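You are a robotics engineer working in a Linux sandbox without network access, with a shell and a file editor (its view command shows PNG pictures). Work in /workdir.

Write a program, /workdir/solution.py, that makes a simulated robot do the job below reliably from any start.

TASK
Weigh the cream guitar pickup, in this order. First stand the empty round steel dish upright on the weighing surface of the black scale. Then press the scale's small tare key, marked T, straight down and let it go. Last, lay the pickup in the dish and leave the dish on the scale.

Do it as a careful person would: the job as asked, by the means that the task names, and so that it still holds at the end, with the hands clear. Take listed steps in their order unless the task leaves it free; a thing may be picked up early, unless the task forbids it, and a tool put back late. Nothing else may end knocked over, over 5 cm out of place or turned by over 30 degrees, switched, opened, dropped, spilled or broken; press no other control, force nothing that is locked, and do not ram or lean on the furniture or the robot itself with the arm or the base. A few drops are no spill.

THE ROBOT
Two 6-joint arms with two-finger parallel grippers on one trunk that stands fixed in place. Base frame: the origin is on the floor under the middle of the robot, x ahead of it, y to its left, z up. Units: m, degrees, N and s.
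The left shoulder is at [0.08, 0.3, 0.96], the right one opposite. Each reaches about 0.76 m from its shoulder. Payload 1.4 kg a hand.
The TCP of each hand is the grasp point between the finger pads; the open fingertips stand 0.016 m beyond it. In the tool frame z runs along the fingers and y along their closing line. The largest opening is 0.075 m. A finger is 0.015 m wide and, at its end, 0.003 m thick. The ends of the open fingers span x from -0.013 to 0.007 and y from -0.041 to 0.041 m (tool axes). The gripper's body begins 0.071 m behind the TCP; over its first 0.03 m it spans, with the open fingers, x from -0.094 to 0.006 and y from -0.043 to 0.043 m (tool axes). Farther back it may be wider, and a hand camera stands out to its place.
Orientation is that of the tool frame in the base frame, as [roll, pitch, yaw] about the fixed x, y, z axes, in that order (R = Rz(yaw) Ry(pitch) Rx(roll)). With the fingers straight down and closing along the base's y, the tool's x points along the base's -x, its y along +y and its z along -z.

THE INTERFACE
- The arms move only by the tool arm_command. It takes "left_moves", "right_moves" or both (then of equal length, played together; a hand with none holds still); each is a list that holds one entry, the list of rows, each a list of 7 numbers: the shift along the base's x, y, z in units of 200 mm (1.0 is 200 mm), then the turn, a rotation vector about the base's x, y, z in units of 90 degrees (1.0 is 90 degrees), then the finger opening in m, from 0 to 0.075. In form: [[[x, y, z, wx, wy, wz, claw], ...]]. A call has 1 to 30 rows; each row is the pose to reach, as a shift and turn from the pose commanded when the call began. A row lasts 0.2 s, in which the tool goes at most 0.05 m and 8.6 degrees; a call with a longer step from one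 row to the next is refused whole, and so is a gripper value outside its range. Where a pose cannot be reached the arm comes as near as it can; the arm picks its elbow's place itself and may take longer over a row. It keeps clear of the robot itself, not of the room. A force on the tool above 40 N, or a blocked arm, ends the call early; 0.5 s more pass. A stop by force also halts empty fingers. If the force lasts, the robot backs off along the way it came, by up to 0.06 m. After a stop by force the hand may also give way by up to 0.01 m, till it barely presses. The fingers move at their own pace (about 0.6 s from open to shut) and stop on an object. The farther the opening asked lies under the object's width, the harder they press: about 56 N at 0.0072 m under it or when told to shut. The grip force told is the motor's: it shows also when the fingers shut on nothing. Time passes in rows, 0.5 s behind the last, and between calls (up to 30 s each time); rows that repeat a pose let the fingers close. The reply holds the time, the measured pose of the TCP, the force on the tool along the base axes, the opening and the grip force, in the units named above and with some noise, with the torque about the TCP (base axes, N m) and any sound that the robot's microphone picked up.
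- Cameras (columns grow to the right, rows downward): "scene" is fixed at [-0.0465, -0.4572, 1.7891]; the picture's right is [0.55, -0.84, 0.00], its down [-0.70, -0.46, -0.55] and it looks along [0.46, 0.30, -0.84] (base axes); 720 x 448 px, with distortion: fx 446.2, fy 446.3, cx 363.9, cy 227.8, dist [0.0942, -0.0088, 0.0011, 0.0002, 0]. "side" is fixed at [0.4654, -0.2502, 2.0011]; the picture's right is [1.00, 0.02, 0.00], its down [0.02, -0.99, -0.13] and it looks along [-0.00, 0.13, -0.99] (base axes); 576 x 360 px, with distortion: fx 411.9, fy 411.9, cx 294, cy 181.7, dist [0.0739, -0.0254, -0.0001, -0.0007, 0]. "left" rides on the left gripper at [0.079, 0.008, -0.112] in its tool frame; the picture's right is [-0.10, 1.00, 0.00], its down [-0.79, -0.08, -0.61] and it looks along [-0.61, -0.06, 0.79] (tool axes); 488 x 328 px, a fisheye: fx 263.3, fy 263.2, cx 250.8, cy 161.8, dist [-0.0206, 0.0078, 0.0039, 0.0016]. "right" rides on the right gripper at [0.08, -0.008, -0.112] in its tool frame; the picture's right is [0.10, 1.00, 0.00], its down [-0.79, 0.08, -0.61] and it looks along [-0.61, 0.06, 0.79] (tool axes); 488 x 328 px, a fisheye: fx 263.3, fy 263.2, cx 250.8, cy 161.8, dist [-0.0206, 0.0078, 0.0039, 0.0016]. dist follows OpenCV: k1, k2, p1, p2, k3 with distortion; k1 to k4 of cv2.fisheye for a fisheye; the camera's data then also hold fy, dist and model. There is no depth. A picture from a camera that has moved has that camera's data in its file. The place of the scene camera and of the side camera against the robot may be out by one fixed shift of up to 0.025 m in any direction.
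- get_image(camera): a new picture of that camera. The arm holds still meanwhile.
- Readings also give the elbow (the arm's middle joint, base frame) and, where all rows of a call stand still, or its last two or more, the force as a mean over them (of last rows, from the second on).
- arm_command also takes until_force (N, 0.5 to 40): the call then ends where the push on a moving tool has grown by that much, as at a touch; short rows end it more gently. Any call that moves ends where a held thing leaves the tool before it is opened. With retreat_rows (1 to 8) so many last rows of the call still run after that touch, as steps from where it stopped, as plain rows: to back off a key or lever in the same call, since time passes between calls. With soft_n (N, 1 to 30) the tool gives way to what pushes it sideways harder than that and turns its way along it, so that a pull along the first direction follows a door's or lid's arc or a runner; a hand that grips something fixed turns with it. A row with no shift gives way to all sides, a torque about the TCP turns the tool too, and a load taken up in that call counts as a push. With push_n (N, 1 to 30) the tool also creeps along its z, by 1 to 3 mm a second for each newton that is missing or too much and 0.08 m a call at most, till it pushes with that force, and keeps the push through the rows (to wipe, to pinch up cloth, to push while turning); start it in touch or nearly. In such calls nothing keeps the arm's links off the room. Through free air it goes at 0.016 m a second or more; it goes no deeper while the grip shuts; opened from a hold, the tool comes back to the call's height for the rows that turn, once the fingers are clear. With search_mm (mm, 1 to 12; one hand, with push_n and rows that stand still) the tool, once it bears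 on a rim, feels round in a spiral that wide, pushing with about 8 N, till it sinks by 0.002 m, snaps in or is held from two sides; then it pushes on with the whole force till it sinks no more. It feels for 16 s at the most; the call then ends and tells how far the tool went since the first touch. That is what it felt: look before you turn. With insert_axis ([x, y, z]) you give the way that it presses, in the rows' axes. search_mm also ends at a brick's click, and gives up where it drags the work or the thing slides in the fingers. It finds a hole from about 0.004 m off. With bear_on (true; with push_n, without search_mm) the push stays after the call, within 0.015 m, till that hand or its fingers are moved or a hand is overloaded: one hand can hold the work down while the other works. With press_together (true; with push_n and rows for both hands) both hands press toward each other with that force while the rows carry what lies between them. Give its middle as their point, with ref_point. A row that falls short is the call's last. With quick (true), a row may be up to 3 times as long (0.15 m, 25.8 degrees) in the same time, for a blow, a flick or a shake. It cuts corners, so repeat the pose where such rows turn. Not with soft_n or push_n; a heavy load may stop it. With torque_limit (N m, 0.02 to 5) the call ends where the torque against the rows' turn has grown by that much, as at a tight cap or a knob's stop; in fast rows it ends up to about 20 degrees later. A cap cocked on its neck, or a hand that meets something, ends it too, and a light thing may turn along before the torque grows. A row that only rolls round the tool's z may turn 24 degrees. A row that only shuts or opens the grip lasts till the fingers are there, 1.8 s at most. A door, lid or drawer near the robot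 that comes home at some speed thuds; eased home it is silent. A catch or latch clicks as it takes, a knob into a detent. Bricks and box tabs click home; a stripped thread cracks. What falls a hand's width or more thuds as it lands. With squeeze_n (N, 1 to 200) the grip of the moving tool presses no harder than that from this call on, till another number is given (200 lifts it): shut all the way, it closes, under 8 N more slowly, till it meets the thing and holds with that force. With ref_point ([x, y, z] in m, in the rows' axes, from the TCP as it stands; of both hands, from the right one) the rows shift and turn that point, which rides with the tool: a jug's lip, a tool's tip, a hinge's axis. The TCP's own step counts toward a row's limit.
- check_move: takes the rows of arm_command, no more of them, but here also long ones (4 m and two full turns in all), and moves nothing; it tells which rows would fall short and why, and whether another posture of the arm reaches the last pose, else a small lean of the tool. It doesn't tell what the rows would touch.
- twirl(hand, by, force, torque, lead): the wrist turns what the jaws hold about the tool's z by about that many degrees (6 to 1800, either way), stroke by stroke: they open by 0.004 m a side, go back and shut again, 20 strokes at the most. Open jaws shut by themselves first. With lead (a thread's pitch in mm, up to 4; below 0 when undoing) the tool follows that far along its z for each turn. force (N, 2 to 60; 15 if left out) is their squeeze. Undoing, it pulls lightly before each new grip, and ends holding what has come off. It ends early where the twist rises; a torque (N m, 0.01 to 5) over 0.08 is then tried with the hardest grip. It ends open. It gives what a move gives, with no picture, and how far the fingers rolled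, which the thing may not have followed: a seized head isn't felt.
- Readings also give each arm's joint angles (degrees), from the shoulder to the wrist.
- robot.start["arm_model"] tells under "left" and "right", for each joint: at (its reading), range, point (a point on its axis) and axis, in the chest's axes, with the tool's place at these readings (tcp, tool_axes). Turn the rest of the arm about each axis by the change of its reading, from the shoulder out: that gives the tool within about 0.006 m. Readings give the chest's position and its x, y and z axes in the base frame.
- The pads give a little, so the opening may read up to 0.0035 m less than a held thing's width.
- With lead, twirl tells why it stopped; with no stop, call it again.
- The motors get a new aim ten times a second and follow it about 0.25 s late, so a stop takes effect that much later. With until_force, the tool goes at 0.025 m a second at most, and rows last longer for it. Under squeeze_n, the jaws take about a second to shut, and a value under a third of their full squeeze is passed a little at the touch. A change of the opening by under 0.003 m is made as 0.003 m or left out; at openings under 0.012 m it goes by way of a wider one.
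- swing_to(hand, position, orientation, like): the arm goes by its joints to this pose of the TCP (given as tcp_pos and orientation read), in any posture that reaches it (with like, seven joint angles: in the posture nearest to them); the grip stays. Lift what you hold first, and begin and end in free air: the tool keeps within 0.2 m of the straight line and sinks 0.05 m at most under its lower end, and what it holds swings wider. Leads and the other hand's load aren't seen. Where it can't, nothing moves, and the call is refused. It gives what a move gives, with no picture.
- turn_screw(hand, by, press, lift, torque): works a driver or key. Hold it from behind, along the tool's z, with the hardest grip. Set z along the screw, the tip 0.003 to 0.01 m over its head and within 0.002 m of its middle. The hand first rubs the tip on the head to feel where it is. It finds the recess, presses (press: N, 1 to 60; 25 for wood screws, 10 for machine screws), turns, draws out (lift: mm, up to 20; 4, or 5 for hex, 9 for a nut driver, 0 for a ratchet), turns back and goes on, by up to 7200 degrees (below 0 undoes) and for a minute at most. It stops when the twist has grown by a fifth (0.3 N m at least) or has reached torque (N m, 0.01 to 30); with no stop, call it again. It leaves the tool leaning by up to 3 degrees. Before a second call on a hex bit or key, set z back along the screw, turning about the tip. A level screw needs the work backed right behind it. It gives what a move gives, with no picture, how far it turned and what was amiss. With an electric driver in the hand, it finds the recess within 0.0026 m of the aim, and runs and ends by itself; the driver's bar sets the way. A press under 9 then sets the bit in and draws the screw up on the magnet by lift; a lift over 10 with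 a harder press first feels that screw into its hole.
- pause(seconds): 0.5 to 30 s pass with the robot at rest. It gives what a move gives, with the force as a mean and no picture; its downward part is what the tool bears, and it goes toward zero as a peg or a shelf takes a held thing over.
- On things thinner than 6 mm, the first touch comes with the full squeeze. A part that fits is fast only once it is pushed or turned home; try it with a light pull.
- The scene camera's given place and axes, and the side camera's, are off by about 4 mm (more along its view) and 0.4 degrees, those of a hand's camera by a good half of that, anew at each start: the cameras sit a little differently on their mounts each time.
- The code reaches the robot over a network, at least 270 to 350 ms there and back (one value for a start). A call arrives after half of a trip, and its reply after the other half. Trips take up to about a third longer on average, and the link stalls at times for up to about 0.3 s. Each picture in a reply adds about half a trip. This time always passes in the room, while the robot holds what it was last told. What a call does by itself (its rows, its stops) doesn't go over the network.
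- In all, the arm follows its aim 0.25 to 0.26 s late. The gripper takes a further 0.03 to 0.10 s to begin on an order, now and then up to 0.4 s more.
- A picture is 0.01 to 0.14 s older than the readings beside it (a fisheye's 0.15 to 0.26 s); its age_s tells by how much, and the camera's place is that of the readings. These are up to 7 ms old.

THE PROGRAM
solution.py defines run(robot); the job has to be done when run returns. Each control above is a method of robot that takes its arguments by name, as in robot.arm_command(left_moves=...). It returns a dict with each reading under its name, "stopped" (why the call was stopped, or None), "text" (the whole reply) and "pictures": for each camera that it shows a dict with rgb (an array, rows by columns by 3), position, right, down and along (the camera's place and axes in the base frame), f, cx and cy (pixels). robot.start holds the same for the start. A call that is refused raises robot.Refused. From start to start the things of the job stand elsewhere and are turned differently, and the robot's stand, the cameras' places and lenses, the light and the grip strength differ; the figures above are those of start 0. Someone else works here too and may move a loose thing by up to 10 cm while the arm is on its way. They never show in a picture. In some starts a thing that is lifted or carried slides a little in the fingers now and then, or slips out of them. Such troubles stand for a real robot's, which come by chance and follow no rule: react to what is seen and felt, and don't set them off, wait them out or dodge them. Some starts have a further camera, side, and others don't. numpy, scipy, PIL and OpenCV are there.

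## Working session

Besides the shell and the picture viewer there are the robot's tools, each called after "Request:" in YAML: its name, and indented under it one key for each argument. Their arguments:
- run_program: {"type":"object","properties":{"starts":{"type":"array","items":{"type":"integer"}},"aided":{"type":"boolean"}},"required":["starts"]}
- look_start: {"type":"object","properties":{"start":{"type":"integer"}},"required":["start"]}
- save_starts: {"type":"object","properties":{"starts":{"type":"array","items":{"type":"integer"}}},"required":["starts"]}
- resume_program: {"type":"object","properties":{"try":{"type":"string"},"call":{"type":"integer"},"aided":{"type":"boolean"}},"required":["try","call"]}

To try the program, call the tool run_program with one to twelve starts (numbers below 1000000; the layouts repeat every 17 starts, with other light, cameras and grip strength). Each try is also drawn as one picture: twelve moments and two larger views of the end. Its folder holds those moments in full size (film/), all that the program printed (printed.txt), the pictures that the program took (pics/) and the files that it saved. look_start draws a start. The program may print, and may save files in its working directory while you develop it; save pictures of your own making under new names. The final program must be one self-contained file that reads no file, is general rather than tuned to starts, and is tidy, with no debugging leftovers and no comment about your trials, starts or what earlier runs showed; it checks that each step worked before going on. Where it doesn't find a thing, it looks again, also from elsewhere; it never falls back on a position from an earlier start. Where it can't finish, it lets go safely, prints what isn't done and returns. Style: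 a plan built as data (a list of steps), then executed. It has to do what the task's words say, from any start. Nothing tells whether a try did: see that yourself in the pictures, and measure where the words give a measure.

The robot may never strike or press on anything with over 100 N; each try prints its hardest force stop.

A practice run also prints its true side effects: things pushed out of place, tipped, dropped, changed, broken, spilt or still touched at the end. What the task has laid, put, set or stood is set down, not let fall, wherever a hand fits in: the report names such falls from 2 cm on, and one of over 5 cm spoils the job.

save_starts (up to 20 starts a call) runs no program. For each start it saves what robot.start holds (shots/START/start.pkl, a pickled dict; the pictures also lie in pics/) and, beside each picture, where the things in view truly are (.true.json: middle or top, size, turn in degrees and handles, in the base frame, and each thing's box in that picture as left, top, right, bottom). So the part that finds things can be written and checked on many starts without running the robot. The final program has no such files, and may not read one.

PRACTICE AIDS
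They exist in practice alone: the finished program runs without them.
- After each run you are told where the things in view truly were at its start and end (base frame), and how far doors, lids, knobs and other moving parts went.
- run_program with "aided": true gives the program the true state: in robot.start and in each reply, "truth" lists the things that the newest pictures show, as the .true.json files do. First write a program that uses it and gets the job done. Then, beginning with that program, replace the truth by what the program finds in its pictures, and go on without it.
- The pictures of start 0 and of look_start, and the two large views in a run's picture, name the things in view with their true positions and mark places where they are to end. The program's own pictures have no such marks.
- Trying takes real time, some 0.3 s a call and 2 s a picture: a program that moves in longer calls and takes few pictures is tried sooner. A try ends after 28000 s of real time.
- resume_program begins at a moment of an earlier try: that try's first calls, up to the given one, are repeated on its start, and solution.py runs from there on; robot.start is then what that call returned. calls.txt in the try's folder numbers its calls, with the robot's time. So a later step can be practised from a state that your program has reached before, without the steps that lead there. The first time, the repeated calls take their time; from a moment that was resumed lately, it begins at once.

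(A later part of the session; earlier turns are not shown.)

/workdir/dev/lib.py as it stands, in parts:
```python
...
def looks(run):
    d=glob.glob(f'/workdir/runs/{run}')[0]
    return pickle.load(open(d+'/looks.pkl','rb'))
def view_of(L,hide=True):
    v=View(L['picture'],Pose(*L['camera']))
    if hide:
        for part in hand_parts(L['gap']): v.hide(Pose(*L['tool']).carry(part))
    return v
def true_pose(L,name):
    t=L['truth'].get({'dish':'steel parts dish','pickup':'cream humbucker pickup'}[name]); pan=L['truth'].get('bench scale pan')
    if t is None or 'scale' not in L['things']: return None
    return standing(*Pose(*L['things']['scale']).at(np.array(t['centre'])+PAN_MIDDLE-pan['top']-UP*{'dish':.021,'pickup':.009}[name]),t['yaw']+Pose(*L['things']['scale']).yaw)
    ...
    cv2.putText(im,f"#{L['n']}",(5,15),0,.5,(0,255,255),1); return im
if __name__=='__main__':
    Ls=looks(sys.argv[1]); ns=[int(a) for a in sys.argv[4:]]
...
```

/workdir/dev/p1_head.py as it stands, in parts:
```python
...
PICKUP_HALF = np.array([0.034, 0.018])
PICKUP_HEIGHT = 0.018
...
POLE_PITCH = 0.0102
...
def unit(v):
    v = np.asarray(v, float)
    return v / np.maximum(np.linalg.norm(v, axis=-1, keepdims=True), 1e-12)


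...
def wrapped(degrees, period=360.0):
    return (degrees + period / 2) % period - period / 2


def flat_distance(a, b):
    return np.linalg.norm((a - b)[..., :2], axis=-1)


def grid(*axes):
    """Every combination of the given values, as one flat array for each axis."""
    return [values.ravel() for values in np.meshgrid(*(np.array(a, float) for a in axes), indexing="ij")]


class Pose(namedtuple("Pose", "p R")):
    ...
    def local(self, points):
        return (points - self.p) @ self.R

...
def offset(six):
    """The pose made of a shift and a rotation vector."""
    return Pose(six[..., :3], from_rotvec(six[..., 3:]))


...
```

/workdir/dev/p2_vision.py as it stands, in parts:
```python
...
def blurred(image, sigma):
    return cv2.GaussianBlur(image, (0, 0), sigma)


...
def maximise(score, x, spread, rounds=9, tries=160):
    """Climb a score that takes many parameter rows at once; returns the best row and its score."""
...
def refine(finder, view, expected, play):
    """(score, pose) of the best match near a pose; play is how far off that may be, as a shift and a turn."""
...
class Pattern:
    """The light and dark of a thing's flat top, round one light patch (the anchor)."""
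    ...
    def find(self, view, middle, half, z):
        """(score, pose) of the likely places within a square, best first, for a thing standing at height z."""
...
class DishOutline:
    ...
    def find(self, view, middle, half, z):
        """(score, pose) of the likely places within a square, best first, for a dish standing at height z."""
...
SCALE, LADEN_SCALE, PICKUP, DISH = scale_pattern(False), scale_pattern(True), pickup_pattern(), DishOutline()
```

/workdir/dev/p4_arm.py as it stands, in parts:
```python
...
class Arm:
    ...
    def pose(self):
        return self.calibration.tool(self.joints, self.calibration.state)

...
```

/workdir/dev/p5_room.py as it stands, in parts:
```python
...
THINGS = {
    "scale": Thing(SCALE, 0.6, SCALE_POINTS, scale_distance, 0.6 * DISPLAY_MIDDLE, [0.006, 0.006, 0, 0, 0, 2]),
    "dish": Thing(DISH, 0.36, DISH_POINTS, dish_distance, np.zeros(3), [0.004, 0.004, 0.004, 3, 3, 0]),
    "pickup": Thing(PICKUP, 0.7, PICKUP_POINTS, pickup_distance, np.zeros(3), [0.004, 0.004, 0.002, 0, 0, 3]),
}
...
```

```bash
cd /workdir/dev; cat > t_fp.py <<'E'
from lib import *
from multiprocessing import Pool
NAME=sys.argv[1]
def one(run):
    out=[]
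    for L in looks(run):
        if 'scale' not in L['things']: continue
        tp=true_pose(L,NAME)
        if tp is None or (0.001<L['gap']<0.038) or 0.06<L['gap']<0.07: continue
        v=view_of(L); z0=L['things']['scale'][0][2]; f=THINGS[NAME].finder
        mid=v.pose.p+v.pose.R@unit([0,-.33,1])*.24
        if v.pose.p[2]>1.2: continue
        for z in {round(z0,4),round(tp.p[2],4)}:
            for s,p in f.find(v,mid,.2,z):
                if p.p[0]>.8: continue
                d=flat_distance(p.p,tp.p)
                if d<.012 and abs(z-tp.p[2])<.005: out.append((1,s,run,L['n'],p.p,np.linalg.norm(v.pose.p-p.p)))
                elif d>.06: out.append((0,s,run,L['n'],p.p,np.linalg.norm(v.pose.p-p.p)))
    return out
if __name__=='__main__':
    runs=[os.path.basename(r) for pat in sys.argv[2:] for r in sorted(glob.glob('/workdir/runs/'+pat))]
    R=sum(Pool(2).map(one,runs),[])
    for k in (1,0):
        X=sorted([r for r in R if r[0]==k],key=lambda r:r[1]*(1 if k else -1))
        print('true' if k else 'false',len(X))
        for r in X[:14]: print('  %.2f'%r[1],r[2],r[3],r[4]*1e3,'%.2f'%r[5])
    pickle.dump(R,open('/tmp/fp.pkl','wb'))
E
time OMP_NUM_THREADS=1 python3 t_fp.py pickup '013_*' '014_*'
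```

```text
true 104
  0.69 014_start25 40 [ 630.98 -211.33  899.  ] 0.28
  0.70 014_start18 57 [ 679.6  -205.38  900.3 ] 0.19
  0.70 014_start25 52 [ 630.56 -209.9   899.1 ] 0.31
  0.71 013_start6 58 [ 684.62 -149.06  903.6 ] 0.19
  0.72 014_start25 37 [ 629.77 -210.21  899.2 ] 0.31
  0.72 014_start28 43 [ 582.52 -165.1   903.5 ] 0.26
  0.72 013_start6 56 [ 685.7  -149.94  903.6 ] 0.23
  0.73 013_start16 64 [ 637.89 -225.9   901.8 ] 0.19
  0.73 013_start6 13 [ 680.19 -153.67  902.  ] 0.33
  0.73 014_start28 61 [ 581.61 -163.13  903.7 ] 0.18
  0.74 014_start28 57 [ 581.64 -165.31  903.7 ] 0.26
  0.74 014_start18 77 [610.72  21.89 932.3 ] 0.24
  0.75 014_start32 55 [ 689.61 -154.22  902.9 ] 0.19
  0.75 014_start17 11 [ 656.17 -176.02  904.5 ] 0.29
false 1344
  0.86 014_start18 38 [454.44  68.73 899.2 ] 0.21
  0.86 014_start18 77 [453.38  71.32 900.3 ] 0.22
  0.85 013_start6 40 [450.17  74.15 902.  ] 0.22
  0.84 014_start22 83 [451.21  70.91 900.7 ] 0.22
  0.84 013_start6 81 [446.92  78.48 903.6 ] 0.22
  0.82 014_start17 36 [473.56  66.1  905.1 ] 0.23
  0.82 014_start18 79 [452.49  72.4  900.3 ] 0.24
  0.82 013_start6 79 [448.74  75.76 903.6 ] 0.22
  0.81 014_start17 82 [473.52  66.85 905.3 ] 0.24
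  0.81 014_start32 77 [455.03  61.35 903.1 ] 0.22
  0.80 014_start28 80 [469.71  66.05 903.7 ] 0.22
  0.80 014_start32 35 [455.06  63.33 901.9 ] 0.22
  0.79 014_start28 82 [467.07  69.11 903.7 ] 0.24
  0.79 014_start22 36 [449.68  68.25 900.4 ] 0.22
real	0m25.067s
user	0m42.647s
sys	0m0.509s
```

```bash
cd /workdir/dev; cat > t_poles.py <<'E'
from lib import *
from multiprocessing import Pool
def pole_pattern():
    x,y=grid(np.arange(-5,6)*POLE_PITCH/2,np.array([-1,-.4,.4,1])*PICKUP_HALF[1]/2)
    pole=(np.abs(y)>.008)&(np.round(x/POLE_PITCH*2)%2==1)
    return Pattern(np.stack([x,y,np.full_like(x,PICKUP_HEIGHT)],-1),1.0*~pole,np.where(np.abs(y)>.008,2.,1.),None,None)
POLES=pole_pattern()
class Both:
    def score(self,v,p): return (PICKUP.score(v,p)+POLES.score(v,p))/2
def one(run):
    out=[]
    for L in looks(run):
        if 'scale' not in L['things']: continue
        tp=true_pose(L,'pickup')
        if tp is None or (0.001<L['gap']<0.038) or 0.06<L['gap']<0.07: continue
        v=view_of(L); z0=L['things']['scale'][0][2]
        mid=v.pose.p+v.pose.R@unit([0,-.33,1])*.24
        if v.pose.p[2]>1.2: continue
        for z in {round(z0,4),round(tp.p[2],4)}:
            for s,p in PICKUP.find(v,mid,.2,z):
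                if p.p[0]>.8 or s<.55: continue
                d=flat_distance(p.p,tp.p)
                s2,p2=refine(Both(),v,p,np.array([.003,.003,.001,0,0,2]))
                rec=(s2,s,float(POLES.score(v,p)),float(POLES.score(v,p2)),run,L['n'],p.p,np.linalg.norm(v.pose.p-p.p),tp.local(p.p),tp.local(p2.p),wrapped(p.yaw-tp.yaw,180),wrapped(p2.yaw-tp.yaw,180))
                if d<.012 and abs(z-tp.p[2])<.005: out.append((1,)+rec)
                elif d>.06: out.append((0,)+rec)
    return out
if __name__=='__main__':
    runs=[os.path.basename(r) for pat in sys.argv[1:] for r in sorted(glob.glob('/workdir/runs/'+pat))]
    R=sum(Pool(2).map(one,runs),[])
    for k in (1,0):
        X=sorted([r for r in R if r[0]==k],key=lambda r:r[1]*(1 if k else -1))
        print('true' if k else 'false',len(X))
        for r in X[:14]: print('  both %.2f outline %.2f poles %.2f %.2f'%r[1:5],r[5],r[6],r[7]*1e3,'%.2f'%r[8])
    X=[r for r in R if r[0]]
    for i in (9,10,11,12): print(np.std([r[i] for r in X],0)*(1e3 if i<11 else 1))
    print(np.percentile([r[1] for r in X],[5,25,50,90]))
E
time OMP_NUM_THREADS=1 python3 t_poles.py '013_*' '014_*' '010_*'; python3 lib.py 014_start18 2 1.6 38 57
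```

```text
true 149
  both 0.50 outline 0.74 poles 0.22 0.25 014_start18 77 [610.72  21.89 932.3 ] 0.24
  both 0.54 outline 0.78 poles 0.20 0.32 014_start32 11 [ 692.59 -160.02  901.5 ] 0.25
  both 0.54 outline 0.78 poles 0.20 0.33 014_start32 11 [ 692.59 -160.05  901.5 ] 0.25
  both 0.62 outline 0.60 poles 0.63 0.63 010_start4 114 [ 504.13 -215.93  900.4 ] 0.21
  both 0.63 outline 0.62 poles 0.61 0.66 010_start4 137 [ 504.15 -215.62  900.6 ] 0.20
  both 0.67 outline 0.69 poles 0.64 0.64 014_start25 40 [ 630.98 -211.33  899.  ] 0.28
  both 0.67 outline 0.79 poles 0.39 0.60 014_start30 39 [ 653.95 -126.01  901.  ] 0.29
  both 0.69 outline 0.78 poles 0.59 0.60 014_start32 35 [ 690.74 -154.9   901.9 ] 0.30
  both 0.69 outline 0.77 poles 0.59 0.63 014_start32 15 [ 692.53 -148.4   901.4 ] 0.36
  both 0.70 outline 0.75 poles 0.59 0.66 014_start32 55 [ 689.61 -154.22  902.9 ] 0.19
  both 0.72 outline 0.84 poles 0.58 0.60 014_start32 40 [ 688.06 -155.63  902.7 ] 0.32
  both 0.73 outline 0.70 poles 0.68 0.79 014_start18 57 [ 679.6  -205.38  900.3 ] 0.19
  both 0.74 outline 0.78 poles 0.65 0.71 014_start17 63 [ 574.49 -115.79  905.  ] 0.19
  both 0.74 outline 0.78 poles 0.69 0.70 014_start32 13 [ 685.59 -160.19  901.5 ] 0.31
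false 818
  both 0.58 outline 0.67 poles 0.12 0.52 010_start14 42 [483.77 -59.31 901.8 ] 0.19
  both 0.57 outline 0.65 poles 0.06 0.51 010_start14 53 [483.39 -59.02 902.4 ] 0.20
  both 0.57 outline 0.66 poles 0.13 0.53 013_start16 36 [553.79 -12.25 902.8 ] 0.21
  both 0.57 outline 0.66 poles 0.07 0.50 010_start14 63 [483.14 -59.65 903.  ] 0.20
  both 0.57 outline 0.65 poles 0.08 0.50 010_start14 73 [482.64 -59.64 903.5 ] 0.20
  both 0.56 outline 0.78 poles 0.32 0.35 014_start17 84 [474.48  72.02 905.3 ] 0.21
  both 0.56 outline 0.61 poles 0.36 0.54 010_start12 92 [504.81  33.69 902.2 ] 0.23
  both 0.56 outline 0.76 poles 0.33 0.38 010_start12 90 [448.35  20.95 934.4 ] 0.18
  both 0.56 outline 0.66 poles 0.33 0.50 014_start28 41 [508.5   15.74 903.2 ] 0.22
  both 0.56 outline 0.65 poles 0.15 0.52 014_start17 36 [513.95  25.17 905.1 ] 0.22
  both 0.56 outline 0.63 poles 0.23 0.54 010_start12 42 [502.59  25.78 902.2 ] 0.20
  both 0.56 outline 0.76 poles 0.26 0.37 014_start17 82 [458.54  25.97 937.3 ] 0.19
  both 0.56 outline 0.60 poles 0.06 0.54 010_start4 70 [468.13 -16.83 900.4 ] 0.20
  both 0.56 outline 0.65 poles -0.12 0.53 013_start16 83 [554.92 -10.78 901.7 ] 0.21
[2.63 2.24 0.03]
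[2.5  2.14 0.62]
1.1103124097887198
0.7327275447944622
[0.69 0.8  0.85 0.9 ]
real	2m4.039s
user	3m44.934s
sys	0m0.789s
```

View /workdir/view/s.png

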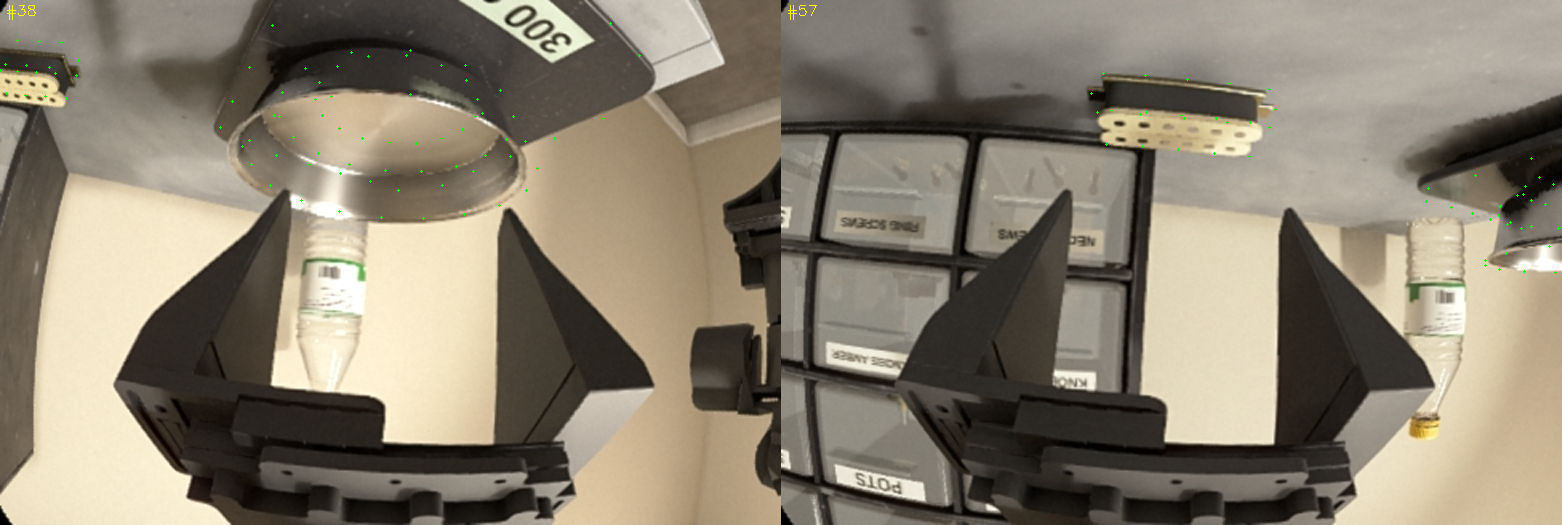

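```bash
cd /workdir/dev; cat > t_chan.py <<'E'
from t_poles import *
def channels(rgb):
    rgb=rgb.astype(np.float32); R,G,B=np.moveaxis(rgb,-1,0); L=rgb.mean(2)
    ok=L>40; k=np.median(((R+G)/2/np.maximum(B,1))[ok][::7]); k2=np.percentile(((R+G)/2/np.maximum(B,1))[ok][::7],25)
    Y=(R+G)/2-B; Yw=(R+G)/2-B*k2
    return [blurred(np.log(np.maximum(c,0)+60),.6) for c in (R+G-B, L+4*Y, L+8*Y, L+4*Yw, L+8*Yw, L/2+8*Yw)]
def one(run):
    out=[]
    for L in looks(run):
        if 'scale' not in L['things']: continue
        tp=true_pose(L,'pickup')
        if tp is None or (0.001<L['gap']<0.038) or 0.06<L['gap']<0.07: continue
        v=view_of(L); z0=L['things']['scale'][0][2]
        mid=v.pose.p+v.pose.R@unit([0,-.33,1])*.24
        if v.pose.p[2]>1.2: continue
        ch=channels(L['picture']['rgb']); hits=[]
        for z in {round(z0,4),round(tp.p[2],4)}:
            for s,p in PICKUP.find(v,mid,.2,z):
                d=flat_distance(p.p,tp.p)
                if p.p[0]>.8 or s<.62 and d>.012: continue
                if d<.012 and abs(z-tp.p[2])<.005: hits.append((1,p))
                elif d>.06: hits.append((0,p))
        for k,p in hits:
            row=[]
            for c in ch:
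                v.cream=c.astype(np.float32)
                r,s=maximise(lambda r:Both().score(v,p@offset(r*[.002,.002,0,0,0,2])),np.zeros(6),np.ones(6),5,60); row.append(s)
            out.append([k]+row)
    return out
if __name__=='__main__':
    runs=[os.path.basename(r) for pat in sys.argv[1:] for r in sorted(glob.glob('/workdir/runs/'+pat))]
    R=np.array(sum(Pool(2).map(one,runs),[]))
    print('true');print(np.percentile(R[R[:,0]==1,1:],[0,1,3,10,50],axis=0));print('false');print(np.percentile(R[R[:,0]==0,1:],[100,99,97,90,50],axis=0))
E
time OMP_NUM_THREADS=1 python3 t_chan.py '013_*' '014_*' '010_*'
```

```text
true
[[0.5  0.36 0.3  0.28 0.19 0.07]
 [0.54 0.54 0.45 0.43 0.33 0.25]
 [0.63 0.62 0.49 0.5  0.35 0.33]
 [0.74 0.74 0.63 0.65 0.52 0.42]
 [0.85 0.86 0.84 0.85 0.82 0.75]]
false
[[0.58 0.59 0.61 0.6  0.66 0.62]
 [0.57 0.58 0.59 0.59 0.6  0.57]
 [0.55 0.56 0.57 0.57 0.55 0.54]
 [0.52 0.51 0.52 0.5  0.52 0.51]
 [0.44 0.42 0.4  0.4  0.37 0.32]]
real	1m14.599s
user	2m10.881s
sys	0m0.934s
```

```bash
cd /workdir/dev; cat build.sh; wc -l p*.py; cat p1_head.py p2_vision.py
```

```text
#!/bin/bash
cd /workdir/dev
cat p1_head.py p2_vision.py p3_calibration.py p4_arm.py p5_room.py p6_eyes.py p7_steps.py > /workdir/solution.py
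[ "$1" = final ] || cat debug.py >> /workdir/solution.py
python3 -m py_compile /workdir/solution.py && wc -l /workdir/solution.py
  223 p1_head.py
  225 p2_vision.py
  141 p3_calibration.py
  153 p4_arm.py
  218 p5_room.py
  119 p6_eyes.py
  219 p7_steps.py
 1298 total
"""Weigh the guitar pickup: dish onto the scale, press the tare key, pickup into the dish.

The fixed cameras give a first idea of where things are; the hand camera measures them.
The scale serves as a calibration target for the arm, whose readings are some degrees off.
Tool poses are chosen from candidates by reach and clearance. PLAN, at the end, lists the steps.
Units are metres, degrees and newtons; a thing's pose is that of the middle of its foot.
"""
import copy
from collections import namedtuple

import cv2
import numpy as np
from scipy.spatial.transform import Rotation

HAND = "right"
FIXED_CAMERAS = ("scene", "side")
BENCH_HEIGHT = 0.90  # nominal; the calibration measures it
BENCH_MIDDLE, BENCH_HALF = np.array([0.60, -0.22, BENCH_HEIGHT]), np.array([0.22, 0.42])  # where to search
WAITING_PLACE = np.array([0.40, -0.35, 1.03])  # of the hand, in front of the bench
NEAR_DEPTH = 0.62  # up to here the bench's front is free

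# The scale, with x from its display toward its back.
SCALE_HALF = np.array([0.110, 0.085])
SCALE_HEIGHT = 0.018
SCALE_CORNER = 0.020
DISPLAY_MIDDLE = np.array([-0.0861, 0.0, SCALE_HEIGHT])
DISPLAY_HALF = np.array([0.01235, 0.0308])
KEY_TOP = np.array([-0.086, -0.055, SCALE_HEIGHT + 0.003])
PAN_MIDDLE = np.array([0.018, 0.0, SCALE_HEIGHT])

# The dish, a flared bowl on a narrower foot, as circles of (radius, height).
DISH_RIM, DISH_FLOOR, DISH_FOOT = np.array([[0.0735, 0.042], [0.063, 0.012], [0.045, 0.0]])
DISH_WALL = np.array([0.0705, 0.042])  # the wall's top, under the rim's lip
DISH_FLARE = np.degrees(np.arctan2(*(DISH_WALL - DISH_FLOOR)))
DISH_INSIDE = 0.014  # the height at which a thing lies in it

PICKUP_HALF = np.array([0.034, 0.018])
PICKUP_HEIGHT = 0.018
PICKUP_TABS = 0.0415  # from the middle to the end of a mounting tab
POLE_PITCH = 0.0102

# The hand, in tool axes. A finger's y counts outward from its pad.
WIDE_OPEN = 0.075
FINGER_BACK = np.array([[0.007, 0.0023, 0.0134], [0.007, 0.0069, -0.0124], [0.007, 0.0253, -0.057]])
FINGER_FRONT = np.array([[-0.0077, 0.0, 0.0134], [-0.0481, 0.0, -0.045]])
FINGER_SECTIONS = [((-0.006, 0.007), (0, 0.003), (0.016,)), ((-0.026, 0.007), (0, 0.007), (-0.0124,)),
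                   ((-0.056, 0.007), (0, 0.025), (-0.057,))]
FINGERTIP = np.array([0.005, 0.0, 0.016])
BODY = (-0.094, -0.044, 0.006), (-0.055, 0, 0.055), (-0.057, -0.10)
CAMERA = (0.066, 0.096), (-0.023, 0.007), (-0.10, -0.13)
CAMERA_STALK = (0.02, 0.04), (-0.015, 0.01), (-0.10, -0.13)
WRIST = (-0.15, -0.08, -0.01), (-0.035, 0.035), (-0.14, -0.21)  # does not roll with the tool

# How the things are handled.
# A grip: the opening on the way in, the gaps that mean a hold, how much wider it lets go, and the load.
Grip = namedtuple("Grip", "name opening least_gap most_gap release weight")
BY_WALL = Grip("dish", 0.04, 0.001, 0.008, 0.025, 2.5)
BY_SIDES = Grip("pickup", 0.058, 0.031, 0.040, 0.011, 1.2)
BY_ENDS = Grip("pickup", WIDE_OPEN, 0.060, 0.072, 0.011, 1.2)
HOVER = 0.05  # the hand looks again from this far above its goal
CARRY = 0.04  # the height of a carried thing over the bench
DISH_SETBACK = 0.005  # the laden arm bends and reaches about this much farther than it reads

UP = np.array([0.0, 0.0, 1.0])
X_AXIS, Y_AXIS = np.array([1.0, 0.0, 0.0]), np.array([0.0, 1.0, 0.0])
FINGERS_DOWN = np.diag([-1.0, 1.0, -1.0])


class Trouble(Exception):
    """A step did not work out."""


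# ---------------------------------------------------------------- geometry

def unit(v):
    v = np.asarray(v, float)
    return v / np.maximum(np.linalg.norm(v, axis=-1, keepdims=True), 1e-12)


def turn(axis, degrees):
    """Rotation matrices about one axis, for one angle or an array of angles."""
    x, y, z = unit(axis)
    k = np.array([[0, -z, y], [z, 0, -x], [-y, x, 0]])
    a = np.radians(degrees)[..., None, None]
    return np.eye(3) + np.sin(a) * k + (1 - np.cos(a)) * (k @ k)


def from_rotvec(degrees):
    return Rotation.from_rotvec(degrees, degrees=True).as_matrix()


def to_rotvec(R):
    return Rotation.from_matrix(R).as_rotvec(degrees=True)


def apply(R, v):
    return (R @ np.asarray(v, float)[..., None])[..., 0]


def transposed(R):
    return np.swapaxes(R, -1, -2)


def angle_about(axis, a, b):
    """The signed angle that turns a to b about the axis."""
    return np.degrees(np.arctan2(np.cross(a, b) @ axis, (a * b).sum(-1) - (a @ axis) * (b @ axis)))


def wrapped(degrees, period=360.0):
    return (degrees + period / 2) % period - period / 2


def flat_distance(a, b):
    return np.linalg.norm((a - b)[..., :2], axis=-1)


def grid(*axes):
    """Every combination of the given values, as one flat array for each axis."""
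    return [values.ravel() for values in np.meshgrid(*(np.array(a, float) for a in axes), indexing="ij")]


class Pose(namedtuple("Pose", "p R")):
    """A position and an orientation, or arrays of them."""

    def __matmul__(self, other):
        return Pose(self.at(other.p), self.R @ other.R)

    def at(self, point):
        return self.p + apply(self.R, point)

    def carry(self, points):
        """A whole set of points as each pose places it."""
        return self.p[..., None, :] + points @ transposed(self.R)

    def local(self, points):
        return (points - self.p) @ self.R

    def inverse(self):
        return Pose(-apply(transposed(self.R), self.p), transposed(self.R))

    def shifted(self, by):
        p = self.p + by
        return Pose(p, np.broadcast_to(self.R, p.shape + (3,)))

    def take(self, index):
        return Pose(self.p[index], self.R[index])

    @property
    def yaw(self):
        return np.degrees(np.arctan2(self.R[..., 1, 0], self.R[..., 0, 0]))

    @property
    def tilt(self):
        return np.degrees(np.arccos(np.clip(self.R[..., 2, 2], -1, 1)))


def standing(x, y, z, yaw):
    x, y, z, yaw = np.broadcast_arrays(x, y, z, yaw)
    return Pose(np.stack([x, y, z], -1).astype(float), turn(UP, yaw))


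def offset(six):
    """The pose made of a shift and a rotation vector."""
    return Pose(six[..., :3], from_rotvec(six[..., 3:]))


class Chain:
    """Forward and inverse kinematics of the arm, for single poses or arrays of them."""

    LEAST_BEND = 14  # a straighter elbow is hard to control

    def __init__(self, start):
        model = start["arm_model"][HAND]
        chest, axes = np.array(start["chest position"]), np.array(start["chest axes"])
        used = [i for i, axis in enumerate(model["axis"]) if np.linalg.norm(axis) > 0.5]
        self.at = np.array(model["at"])[used]
        self.low, self.high = np.array(model["range"])[used].T
        self.points = chest + np.array(model["point"])[used] @ axes
        self.axes = unit(np.array(model["axis"])[used] @ axes)
        self.tool = Pose(chest + np.array(model["tcp"]) @ axes,
                         from_rotvec(to_rotvec((np.array(model["tool_axes"]) @ axes).T)))
        self.wrist = self.points[5] + self.axes[5] * ((self.points[4] - self.points[5]) @ self.axes[5])
        self.upper, self.lower = np.diff(self.points[1:4], axis=0)
        self.straight = self.at[2] - angle_about(self.axes[1], self.upper, self.lower)  # the elbow's reading
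        self.low[2] = self.straight + self.LEAST_BEND / 2

    def bearing(self, point):
        """The direction in which a point lies from the arm's foot."""
        return angle_about(UP, X_AXIS, point - self.points[0])

    def links(self, q):
        """The motion of each link from the model's posture to the joint angles q."""
        moved = [Pose(np.zeros(3), np.eye(3))]
        for i, (point, axis) in enumerate(zip(self.points, self.axes)):
            step = turn(axis, q[..., i] - self.at[i])
            moved.append(moved[-1] @ Pose(point - apply(step, point), step))
        return moved[1:]

    def forward(self, q):
        return self.links(q)[-1] @ self.tool

    def inverse(self, pose, offsets=0.0):
        """Joint angles for tool poses, and the degrees left to the nearest limit (below 0: out of reach)."""
        pt, ax = self.points, self.axes
        total = pose.R @ self.tool.R.T
        wrist = pose.p + apply(total, self.wrist - self.tool.p) - pt[0]
        swing = angle_about(ax[0], self.wrist - pt[0], wrist)
        back = turn(ax[0], -swing)
        total, wrist = back @ total, apply(back, wrist) + pt[0]
        along = apply(total, ax[5])
        rest = angle_about(ax[4], ax[1], ax[5])
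        yaw = np.sign(rest) * np.degrees(np.arccos(np.clip(along @ ax[1], -1, 1))) - rest
        pitch = angle_about(ax[1], apply(turn(ax[4], yaw), ax[5]), along)
        pitched = turn(ax[1], pitch)
        roll = angle_about(ax[5], ax[4], apply(transposed(pitched @ turn(ax[4], yaw)) @ total, ax[4]))
        span = wrist - apply(pitched, self.wrist - pt[3]) - pt[1]
        u, v = np.linalg.norm(self.upper), np.linalg.norm(self.lower)
        bend = np.degrees(np.arccos(np.clip(((span * span).sum(-1) - u * u - v * v) / (2 * u * v), -1, 1)))
        elbow = self.straight + bend - self.at[2]
        shoulder = angle_about(ax[1], self.upper + apply(turn(ax[1], elbow), self.lower), span)
        q = wrapped(self.at + np.stack([swing, shoulder, elbow, pitch - shoulder - elbow, yaw, roll], -1) - offsets)
        spare = np.minimum(q - self.low, self.high - q).min(-1)
        return q, np.minimum(spare, (q[..., 2] - self.straight - self.LEAST_BEND) / 3)


# ---------------------------------------------------------------- pictures

class Lens:
    """A camera's projection: a pinhole with distortion, or a fisheye."""

    def __init__(self, picture):
        self.focal = np.array([picture["f"], picture.get("fy", picture["f"])])
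        self.middle = np.array([picture["cx"], picture["cy"]])
        self.dist = np.array(picture.get("dist", np.zeros(5)), float)
        self.fisheye = picture.get("model") == "fisheye"
        self.size = np.array(picture["rgb"].shape[1::-1])

    def pixels(self, points):
        """Where points given in the camera's axes appear."""
        x, y, z = np.moveaxis(points, -1, 0)
        k = self.dist
        if self.fisheye:
            r = np.hypot(x, y) + 1e-12
            a = np.arctan2(r, z)
            gain = a * np.polyval([k[3], k[2], k[1], k[0], 1], a * a) / r
            u, v = x * gain, y * gain
        else:
            x, y = x / np.maximum(z, 1e-3), y / np.maximum(z, 1e-3)
            r2 = np.minimum(x * x + y * y, 2)
            gain = np.polyval([k[4], k[1], k[0], 1], r2)
            u = x * gain + 2 * k[2] * x * y + k[3] * (r2 + 2 * x * x)
            v = y * gain + 2 * k[3] * x * y + k[2] * (r2 + 2 * y * y)
        return np.stack([u, v], -1) * self.focal + self.middle


def given_pose(picture):
    axes = np.array([picture["right"], picture["down"], picture["along"]]).T
    return Pose(np.array(picture["position"]), from_rotvec(to_rotvec(axes)))


def sample(image, uv):
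    """The image's values at an array of pixel positions; 0 outside it."""
    flat = np.clip(uv, -9, 9999).astype(np.float32).reshape(-1, uv.shape[-2], 2)
    return cv2.remap(image, flat, None, cv2.INTER_LINEAR).reshape(uv.shape[:-1] + image.shape[2:])


def blurred(image, sigma):
    return cv2.GaussianBlur(image, (0, 0), sigma)


class View:
    """A picture, the pose it was taken from, and the images that the searches work on."""

    def __init__(self, picture, pose=None):
        self.lens = Lens(picture)
        self.pose = given_pose(picture) if pose is None else pose
        rgb = picture["rgb"].astype(np.float32)
        self.grey = blurred(rgb.mean(2), 0.6)
        self.cream = blurred(np.log(np.maximum(rgb[..., 0] + rgb[..., 1] - rgb[..., 2], 0) + 60), 0.6)
        smooth = blurred(np.log(rgb + 25), 0.8)
        gy, gx = np.gradient(smooth, axis=(0, 1))
        tensor = blurred(np.dstack([(gx * gx - gy * gy).mean(2), 2 * (gx * gy).mean(2),
                                    (gx * gx + gy * gy).mean(2)]), 0.8)
        strength = np.sqrt(tensor[..., 2:]) + 1e-6
        self.edges = tensor[..., :2] / (strength * (strength + 0.025))  # doubled direction, length 0 to 1
        self.free = cv2.erode((blurred(rgb.max(2), 1.0) > 4).astype(np.float32), np.ones((7, 7)),
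                              borderType=cv2.BORDER_CONSTANT, borderValue=0)

    def project(self, points):
        return self.lens.pixels(self.pose.local(points))

    def hide(self, points):
        """Leave out what lies behind the convex body with these corners."""
        hull = cv2.convexHull(self.project(points).astype(np.int32))
        cv2.fillConvexPoly(self.free, hull, 0)
        cv2.polylines(self.free, [hull], True, 0, 9)

    def sees(self, uv):
        return sample(self.free, uv) > 0.99


def maximise(score, x, spread, rounds=9, tries=160):
    """Climb a score that takes many parameter rows at once; returns the best row and its score."""
    rng = np.random.default_rng(0)
    best, shape = np.array(x, float), np.diag(np.array(spread, float))
    for _ in range(rounds):
        rows = np.vstack([best, best + rng.standard_normal((tries, len(best))) @ shape.T])
        values = score(rows)
        order = np.argsort(-values)
        best, top = rows[order[0]], values[order[0]]
        good = rows[order[:tries // 10]] - best
        shape = np.linalg.cholesky(0.7 * good.T @ good / len(good) + 0.1 * shape @ shape.T)
    return best, top


def refine(finder, view, expected, play):
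    """(score, pose) of the best match near a pose; play is how far off that may be, as a shift and a turn."""
    def poses(rows):
        return expected @ offset(rows * play)

    row, score = maximise(lambda rows: finder.score(view, poses(rows)) - 0.002 * (rows * rows).sum(-1),
                          np.zeros(6), np.ones(6), rounds=14, tries=200)
    return score, poses(row)


def peaks(values, radius, count):
    """Indices of the highest local maxima of a 2D array."""
    values = values.astype(np.float32)
    local = (values >= cv2.dilate(values, np.ones((2 * radius + 1,) * 2))) & (values > 0)
    return sorted(map(tuple, np.argwhere(local)), key=lambda i: -values[i])[:count]


def area(middle, half, step, z):
    """A level, square grid of points."""
    steps = np.arange(-half, half + step / 2, step)
    x, y = np.meshgrid(middle[0] + steps, middle[1] + steps)
    return np.stack([x, y, np.full_like(x, z)], -1)


def box_distance(points, half, corner=0.0):
    """Signed distance from a box about the origin, in as many dimensions as half has."""
    d = np.abs(points[..., :len(half)]) - half + corner
    return np.linalg.norm(np.maximum(d, 0), axis=-1) + np.minimum(d.max(-1), 0) - corner


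class Pattern:
    """The light and dark of a thing's flat top, round one light patch (the anchor)."""

    def __init__(self, points, shades, weights, anchor, yaws):
        used = weights > 0
        self.points, self.shades, self.weights = points[used], shades[used], weights[used] / weights.sum()
        self.anchor, self.yaws = anchor, yaws

    def score(self, view, poses):
        """Correlation with the picture for each pose, lowered where much is hidden or pale."""
        uv = view.project(poses.carry(self.points))
        w = self.weights * view.sees(uv)
        seen = w.sum(-1)
        w = w / (seen[..., None] + 1e-9)
        a, b = (v - (w * v).sum(-1, keepdims=True) for v in (sample(view.cream, uv), self.shades))
        spread = ((w * a * a).sum(-1) + 0.04 ** 2) * ((w * b * b).sum(-1) + 0.03 ** 2)
        return (w * a * b).sum(-1) / np.sqrt(spread) * np.minimum(1, seen / 0.7)

    def find(self, view, middle, half, z):
        """(score, pose) of the likely places within a square, best first, for a thing standing at height z."""
        points = area(middle, half, 0.003, z + self.anchor[2])
        uv = view.project(points)
        seen, shade = view.sees(uv).astype(np.float32), sample(view.cream, uv)
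        inner, outer = (blurred(shade * seen, s) / (blurred(seen, s) + 1e-6) for s in (3.5, 10))

        def poses(rows):
            placed = standing(rows[..., 0], rows[..., 1], z, rows[..., 2])
            return placed.shifted(-apply(placed.R, self.anchor * [1, 1, 0]))

        found = []
        for i in peaks((inner - outer - 0.03) * seen, 7, 4 + int(30 * half)):
            rows = np.stack(grid(*(value + [-0.007, 0, 0.007] for value in points[i][:2]), self.yaws), -1)
            values = self.score(view, poses(rows))
            if values.max() > 0.35:
                best, value = maximise(lambda r: self.score(view, poses(r)), rows[values.argmax()],
                                       [0.004, 0.004, 6], rounds=7, tries=80)
                found.append((value, poses(best)))
        return sorted(found, key=lambda hit: -hit[0])


def scale_pattern(laden):
    """A pale display on a black slab; when laden, without the part that the dish may hide."""
    points = area([0, 0], 0.126, 0.006, SCALE_HEIGHT).reshape(-1, 3)
    body = box_distance(points, SCALE_HALF, SCALE_CORNER)
    display = box_distance(points - DISPLAY_MIDDLE, DISPLAY_HALF)
    shades = np.where(display < 0, 1.0, np.where(body < 0, 0.0, 0.5))
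    weights = np.where(display < 0.012, 8.0, 1.0) * (body < 0.016)
    if laden:
        weights *= points[:, 0] < DISPLAY_MIDDLE[0] + 0.028
    return Pattern(points, shades, weights, DISPLAY_MIDDLE, range(-72, 73, 8))


def pickup_pattern():
    """Two cream bobbins side by side, each with six dark poles."""
    half = PICKUP_HALF[1] / 2
    x, y = grid((np.arange(-12, 12) + 0.5) * POLE_PITCH / 3, (np.arange(-8, 8) + 0.5) * half / 2.5)
    points = np.stack([x, y, np.full_like(x, PICKUP_HEIGHT)], -1)
    bobbin = box_distance(np.stack([x, np.abs(y) - half], -1), np.array([PICKUP_HALF[0], half]), half)
    pole = (np.abs(x) < 3 * POLE_PITCH) & (np.hypot(x % POLE_PITCH - POLE_PITCH / 2, np.abs(y) - half) < 0.002)
    shades = np.where(pole, 0.4, np.clip(0.5 - bobbin / 0.002, 0, 1))
    shades[(np.abs(y) < half / 2) & (np.abs(x) < PICKUP_HALF[0] - half)] = 1.0
    return Pattern(points, shades, 1.0 * (bobbin < 0.007), UP * PICKUP_HEIGHT, range(0, 180, 12))


def ring(radius, z, count):
    a = np.linspace(0, 2 * np.pi, count, endpoint=False)
    return np.stack([radius * np.cos(a), radius * np.sin(a), np.full(count, z)], -1)


class DishOutline:
    """The dish is known by two circles: its rim, and the edge of its floor."""

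    @staticmethod
    def score(view, poses, count=48):
        """How well edges in the picture run along the two circles, for each pose."""
        eye = poses.inverse().at(view.pose.p)[..., None, :]
        total = weight = 0
        for circle in (DISH_RIM, DISH_FLOOR):
            points = ring(*circle, count)
            uv = view.project(poses.carry(points))
            tx, ty = np.moveaxis(unit(np.roll(uv, -1, -2) - np.roll(uv, 1, -2)), -1, 0)
            edge = sample(view.edges, uv)
            seen = view.sees(uv)
            if circle is DISH_FLOOR:
                share = (DISH_RIM[1] - circle[1]) / np.maximum(eye[..., 2:] - circle[1], 1e-3)
                seen &= np.linalg.norm((points + (eye - points) * share)[..., :2], axis=-1) < DISH_WALL[0]
            total = total + (seen * (edge[..., 0] * (ty * ty - tx * tx) - edge[..., 1] * 2 * tx * ty)).sum(-1)
            weight = weight + seen.sum(-1)
        return total / np.maximum(weight, 1.1 * count)

    def find(self, view, middle, half, z):
        """(score, pose) of the likely places within a square, best first, for a dish standing at height z."""
        points = area(middle, half, 0.003 if view.lens.fisheye else 0.005, z)
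        values = np.array([self.score(view, standing(*row.T, 0), 24) for row in points])
        found = []
        for i in peaks(values, 5, 4):
            best, value = maximise(lambda r: self.score(view, standing(r[:, 0], r[:, 1], z, 0)),
                                   points[i][:2], [0.004, 0.004], rounds=5, tries=60)
            found.append((value, standing(*best, z, 0)))
        return sorted(found, key=lambda hit: -hit[0])


SCALE, LADEN_SCALE, PICKUP, DISH = scale_pattern(False), scale_pattern(True), pickup_pattern(), DishOutline()
```

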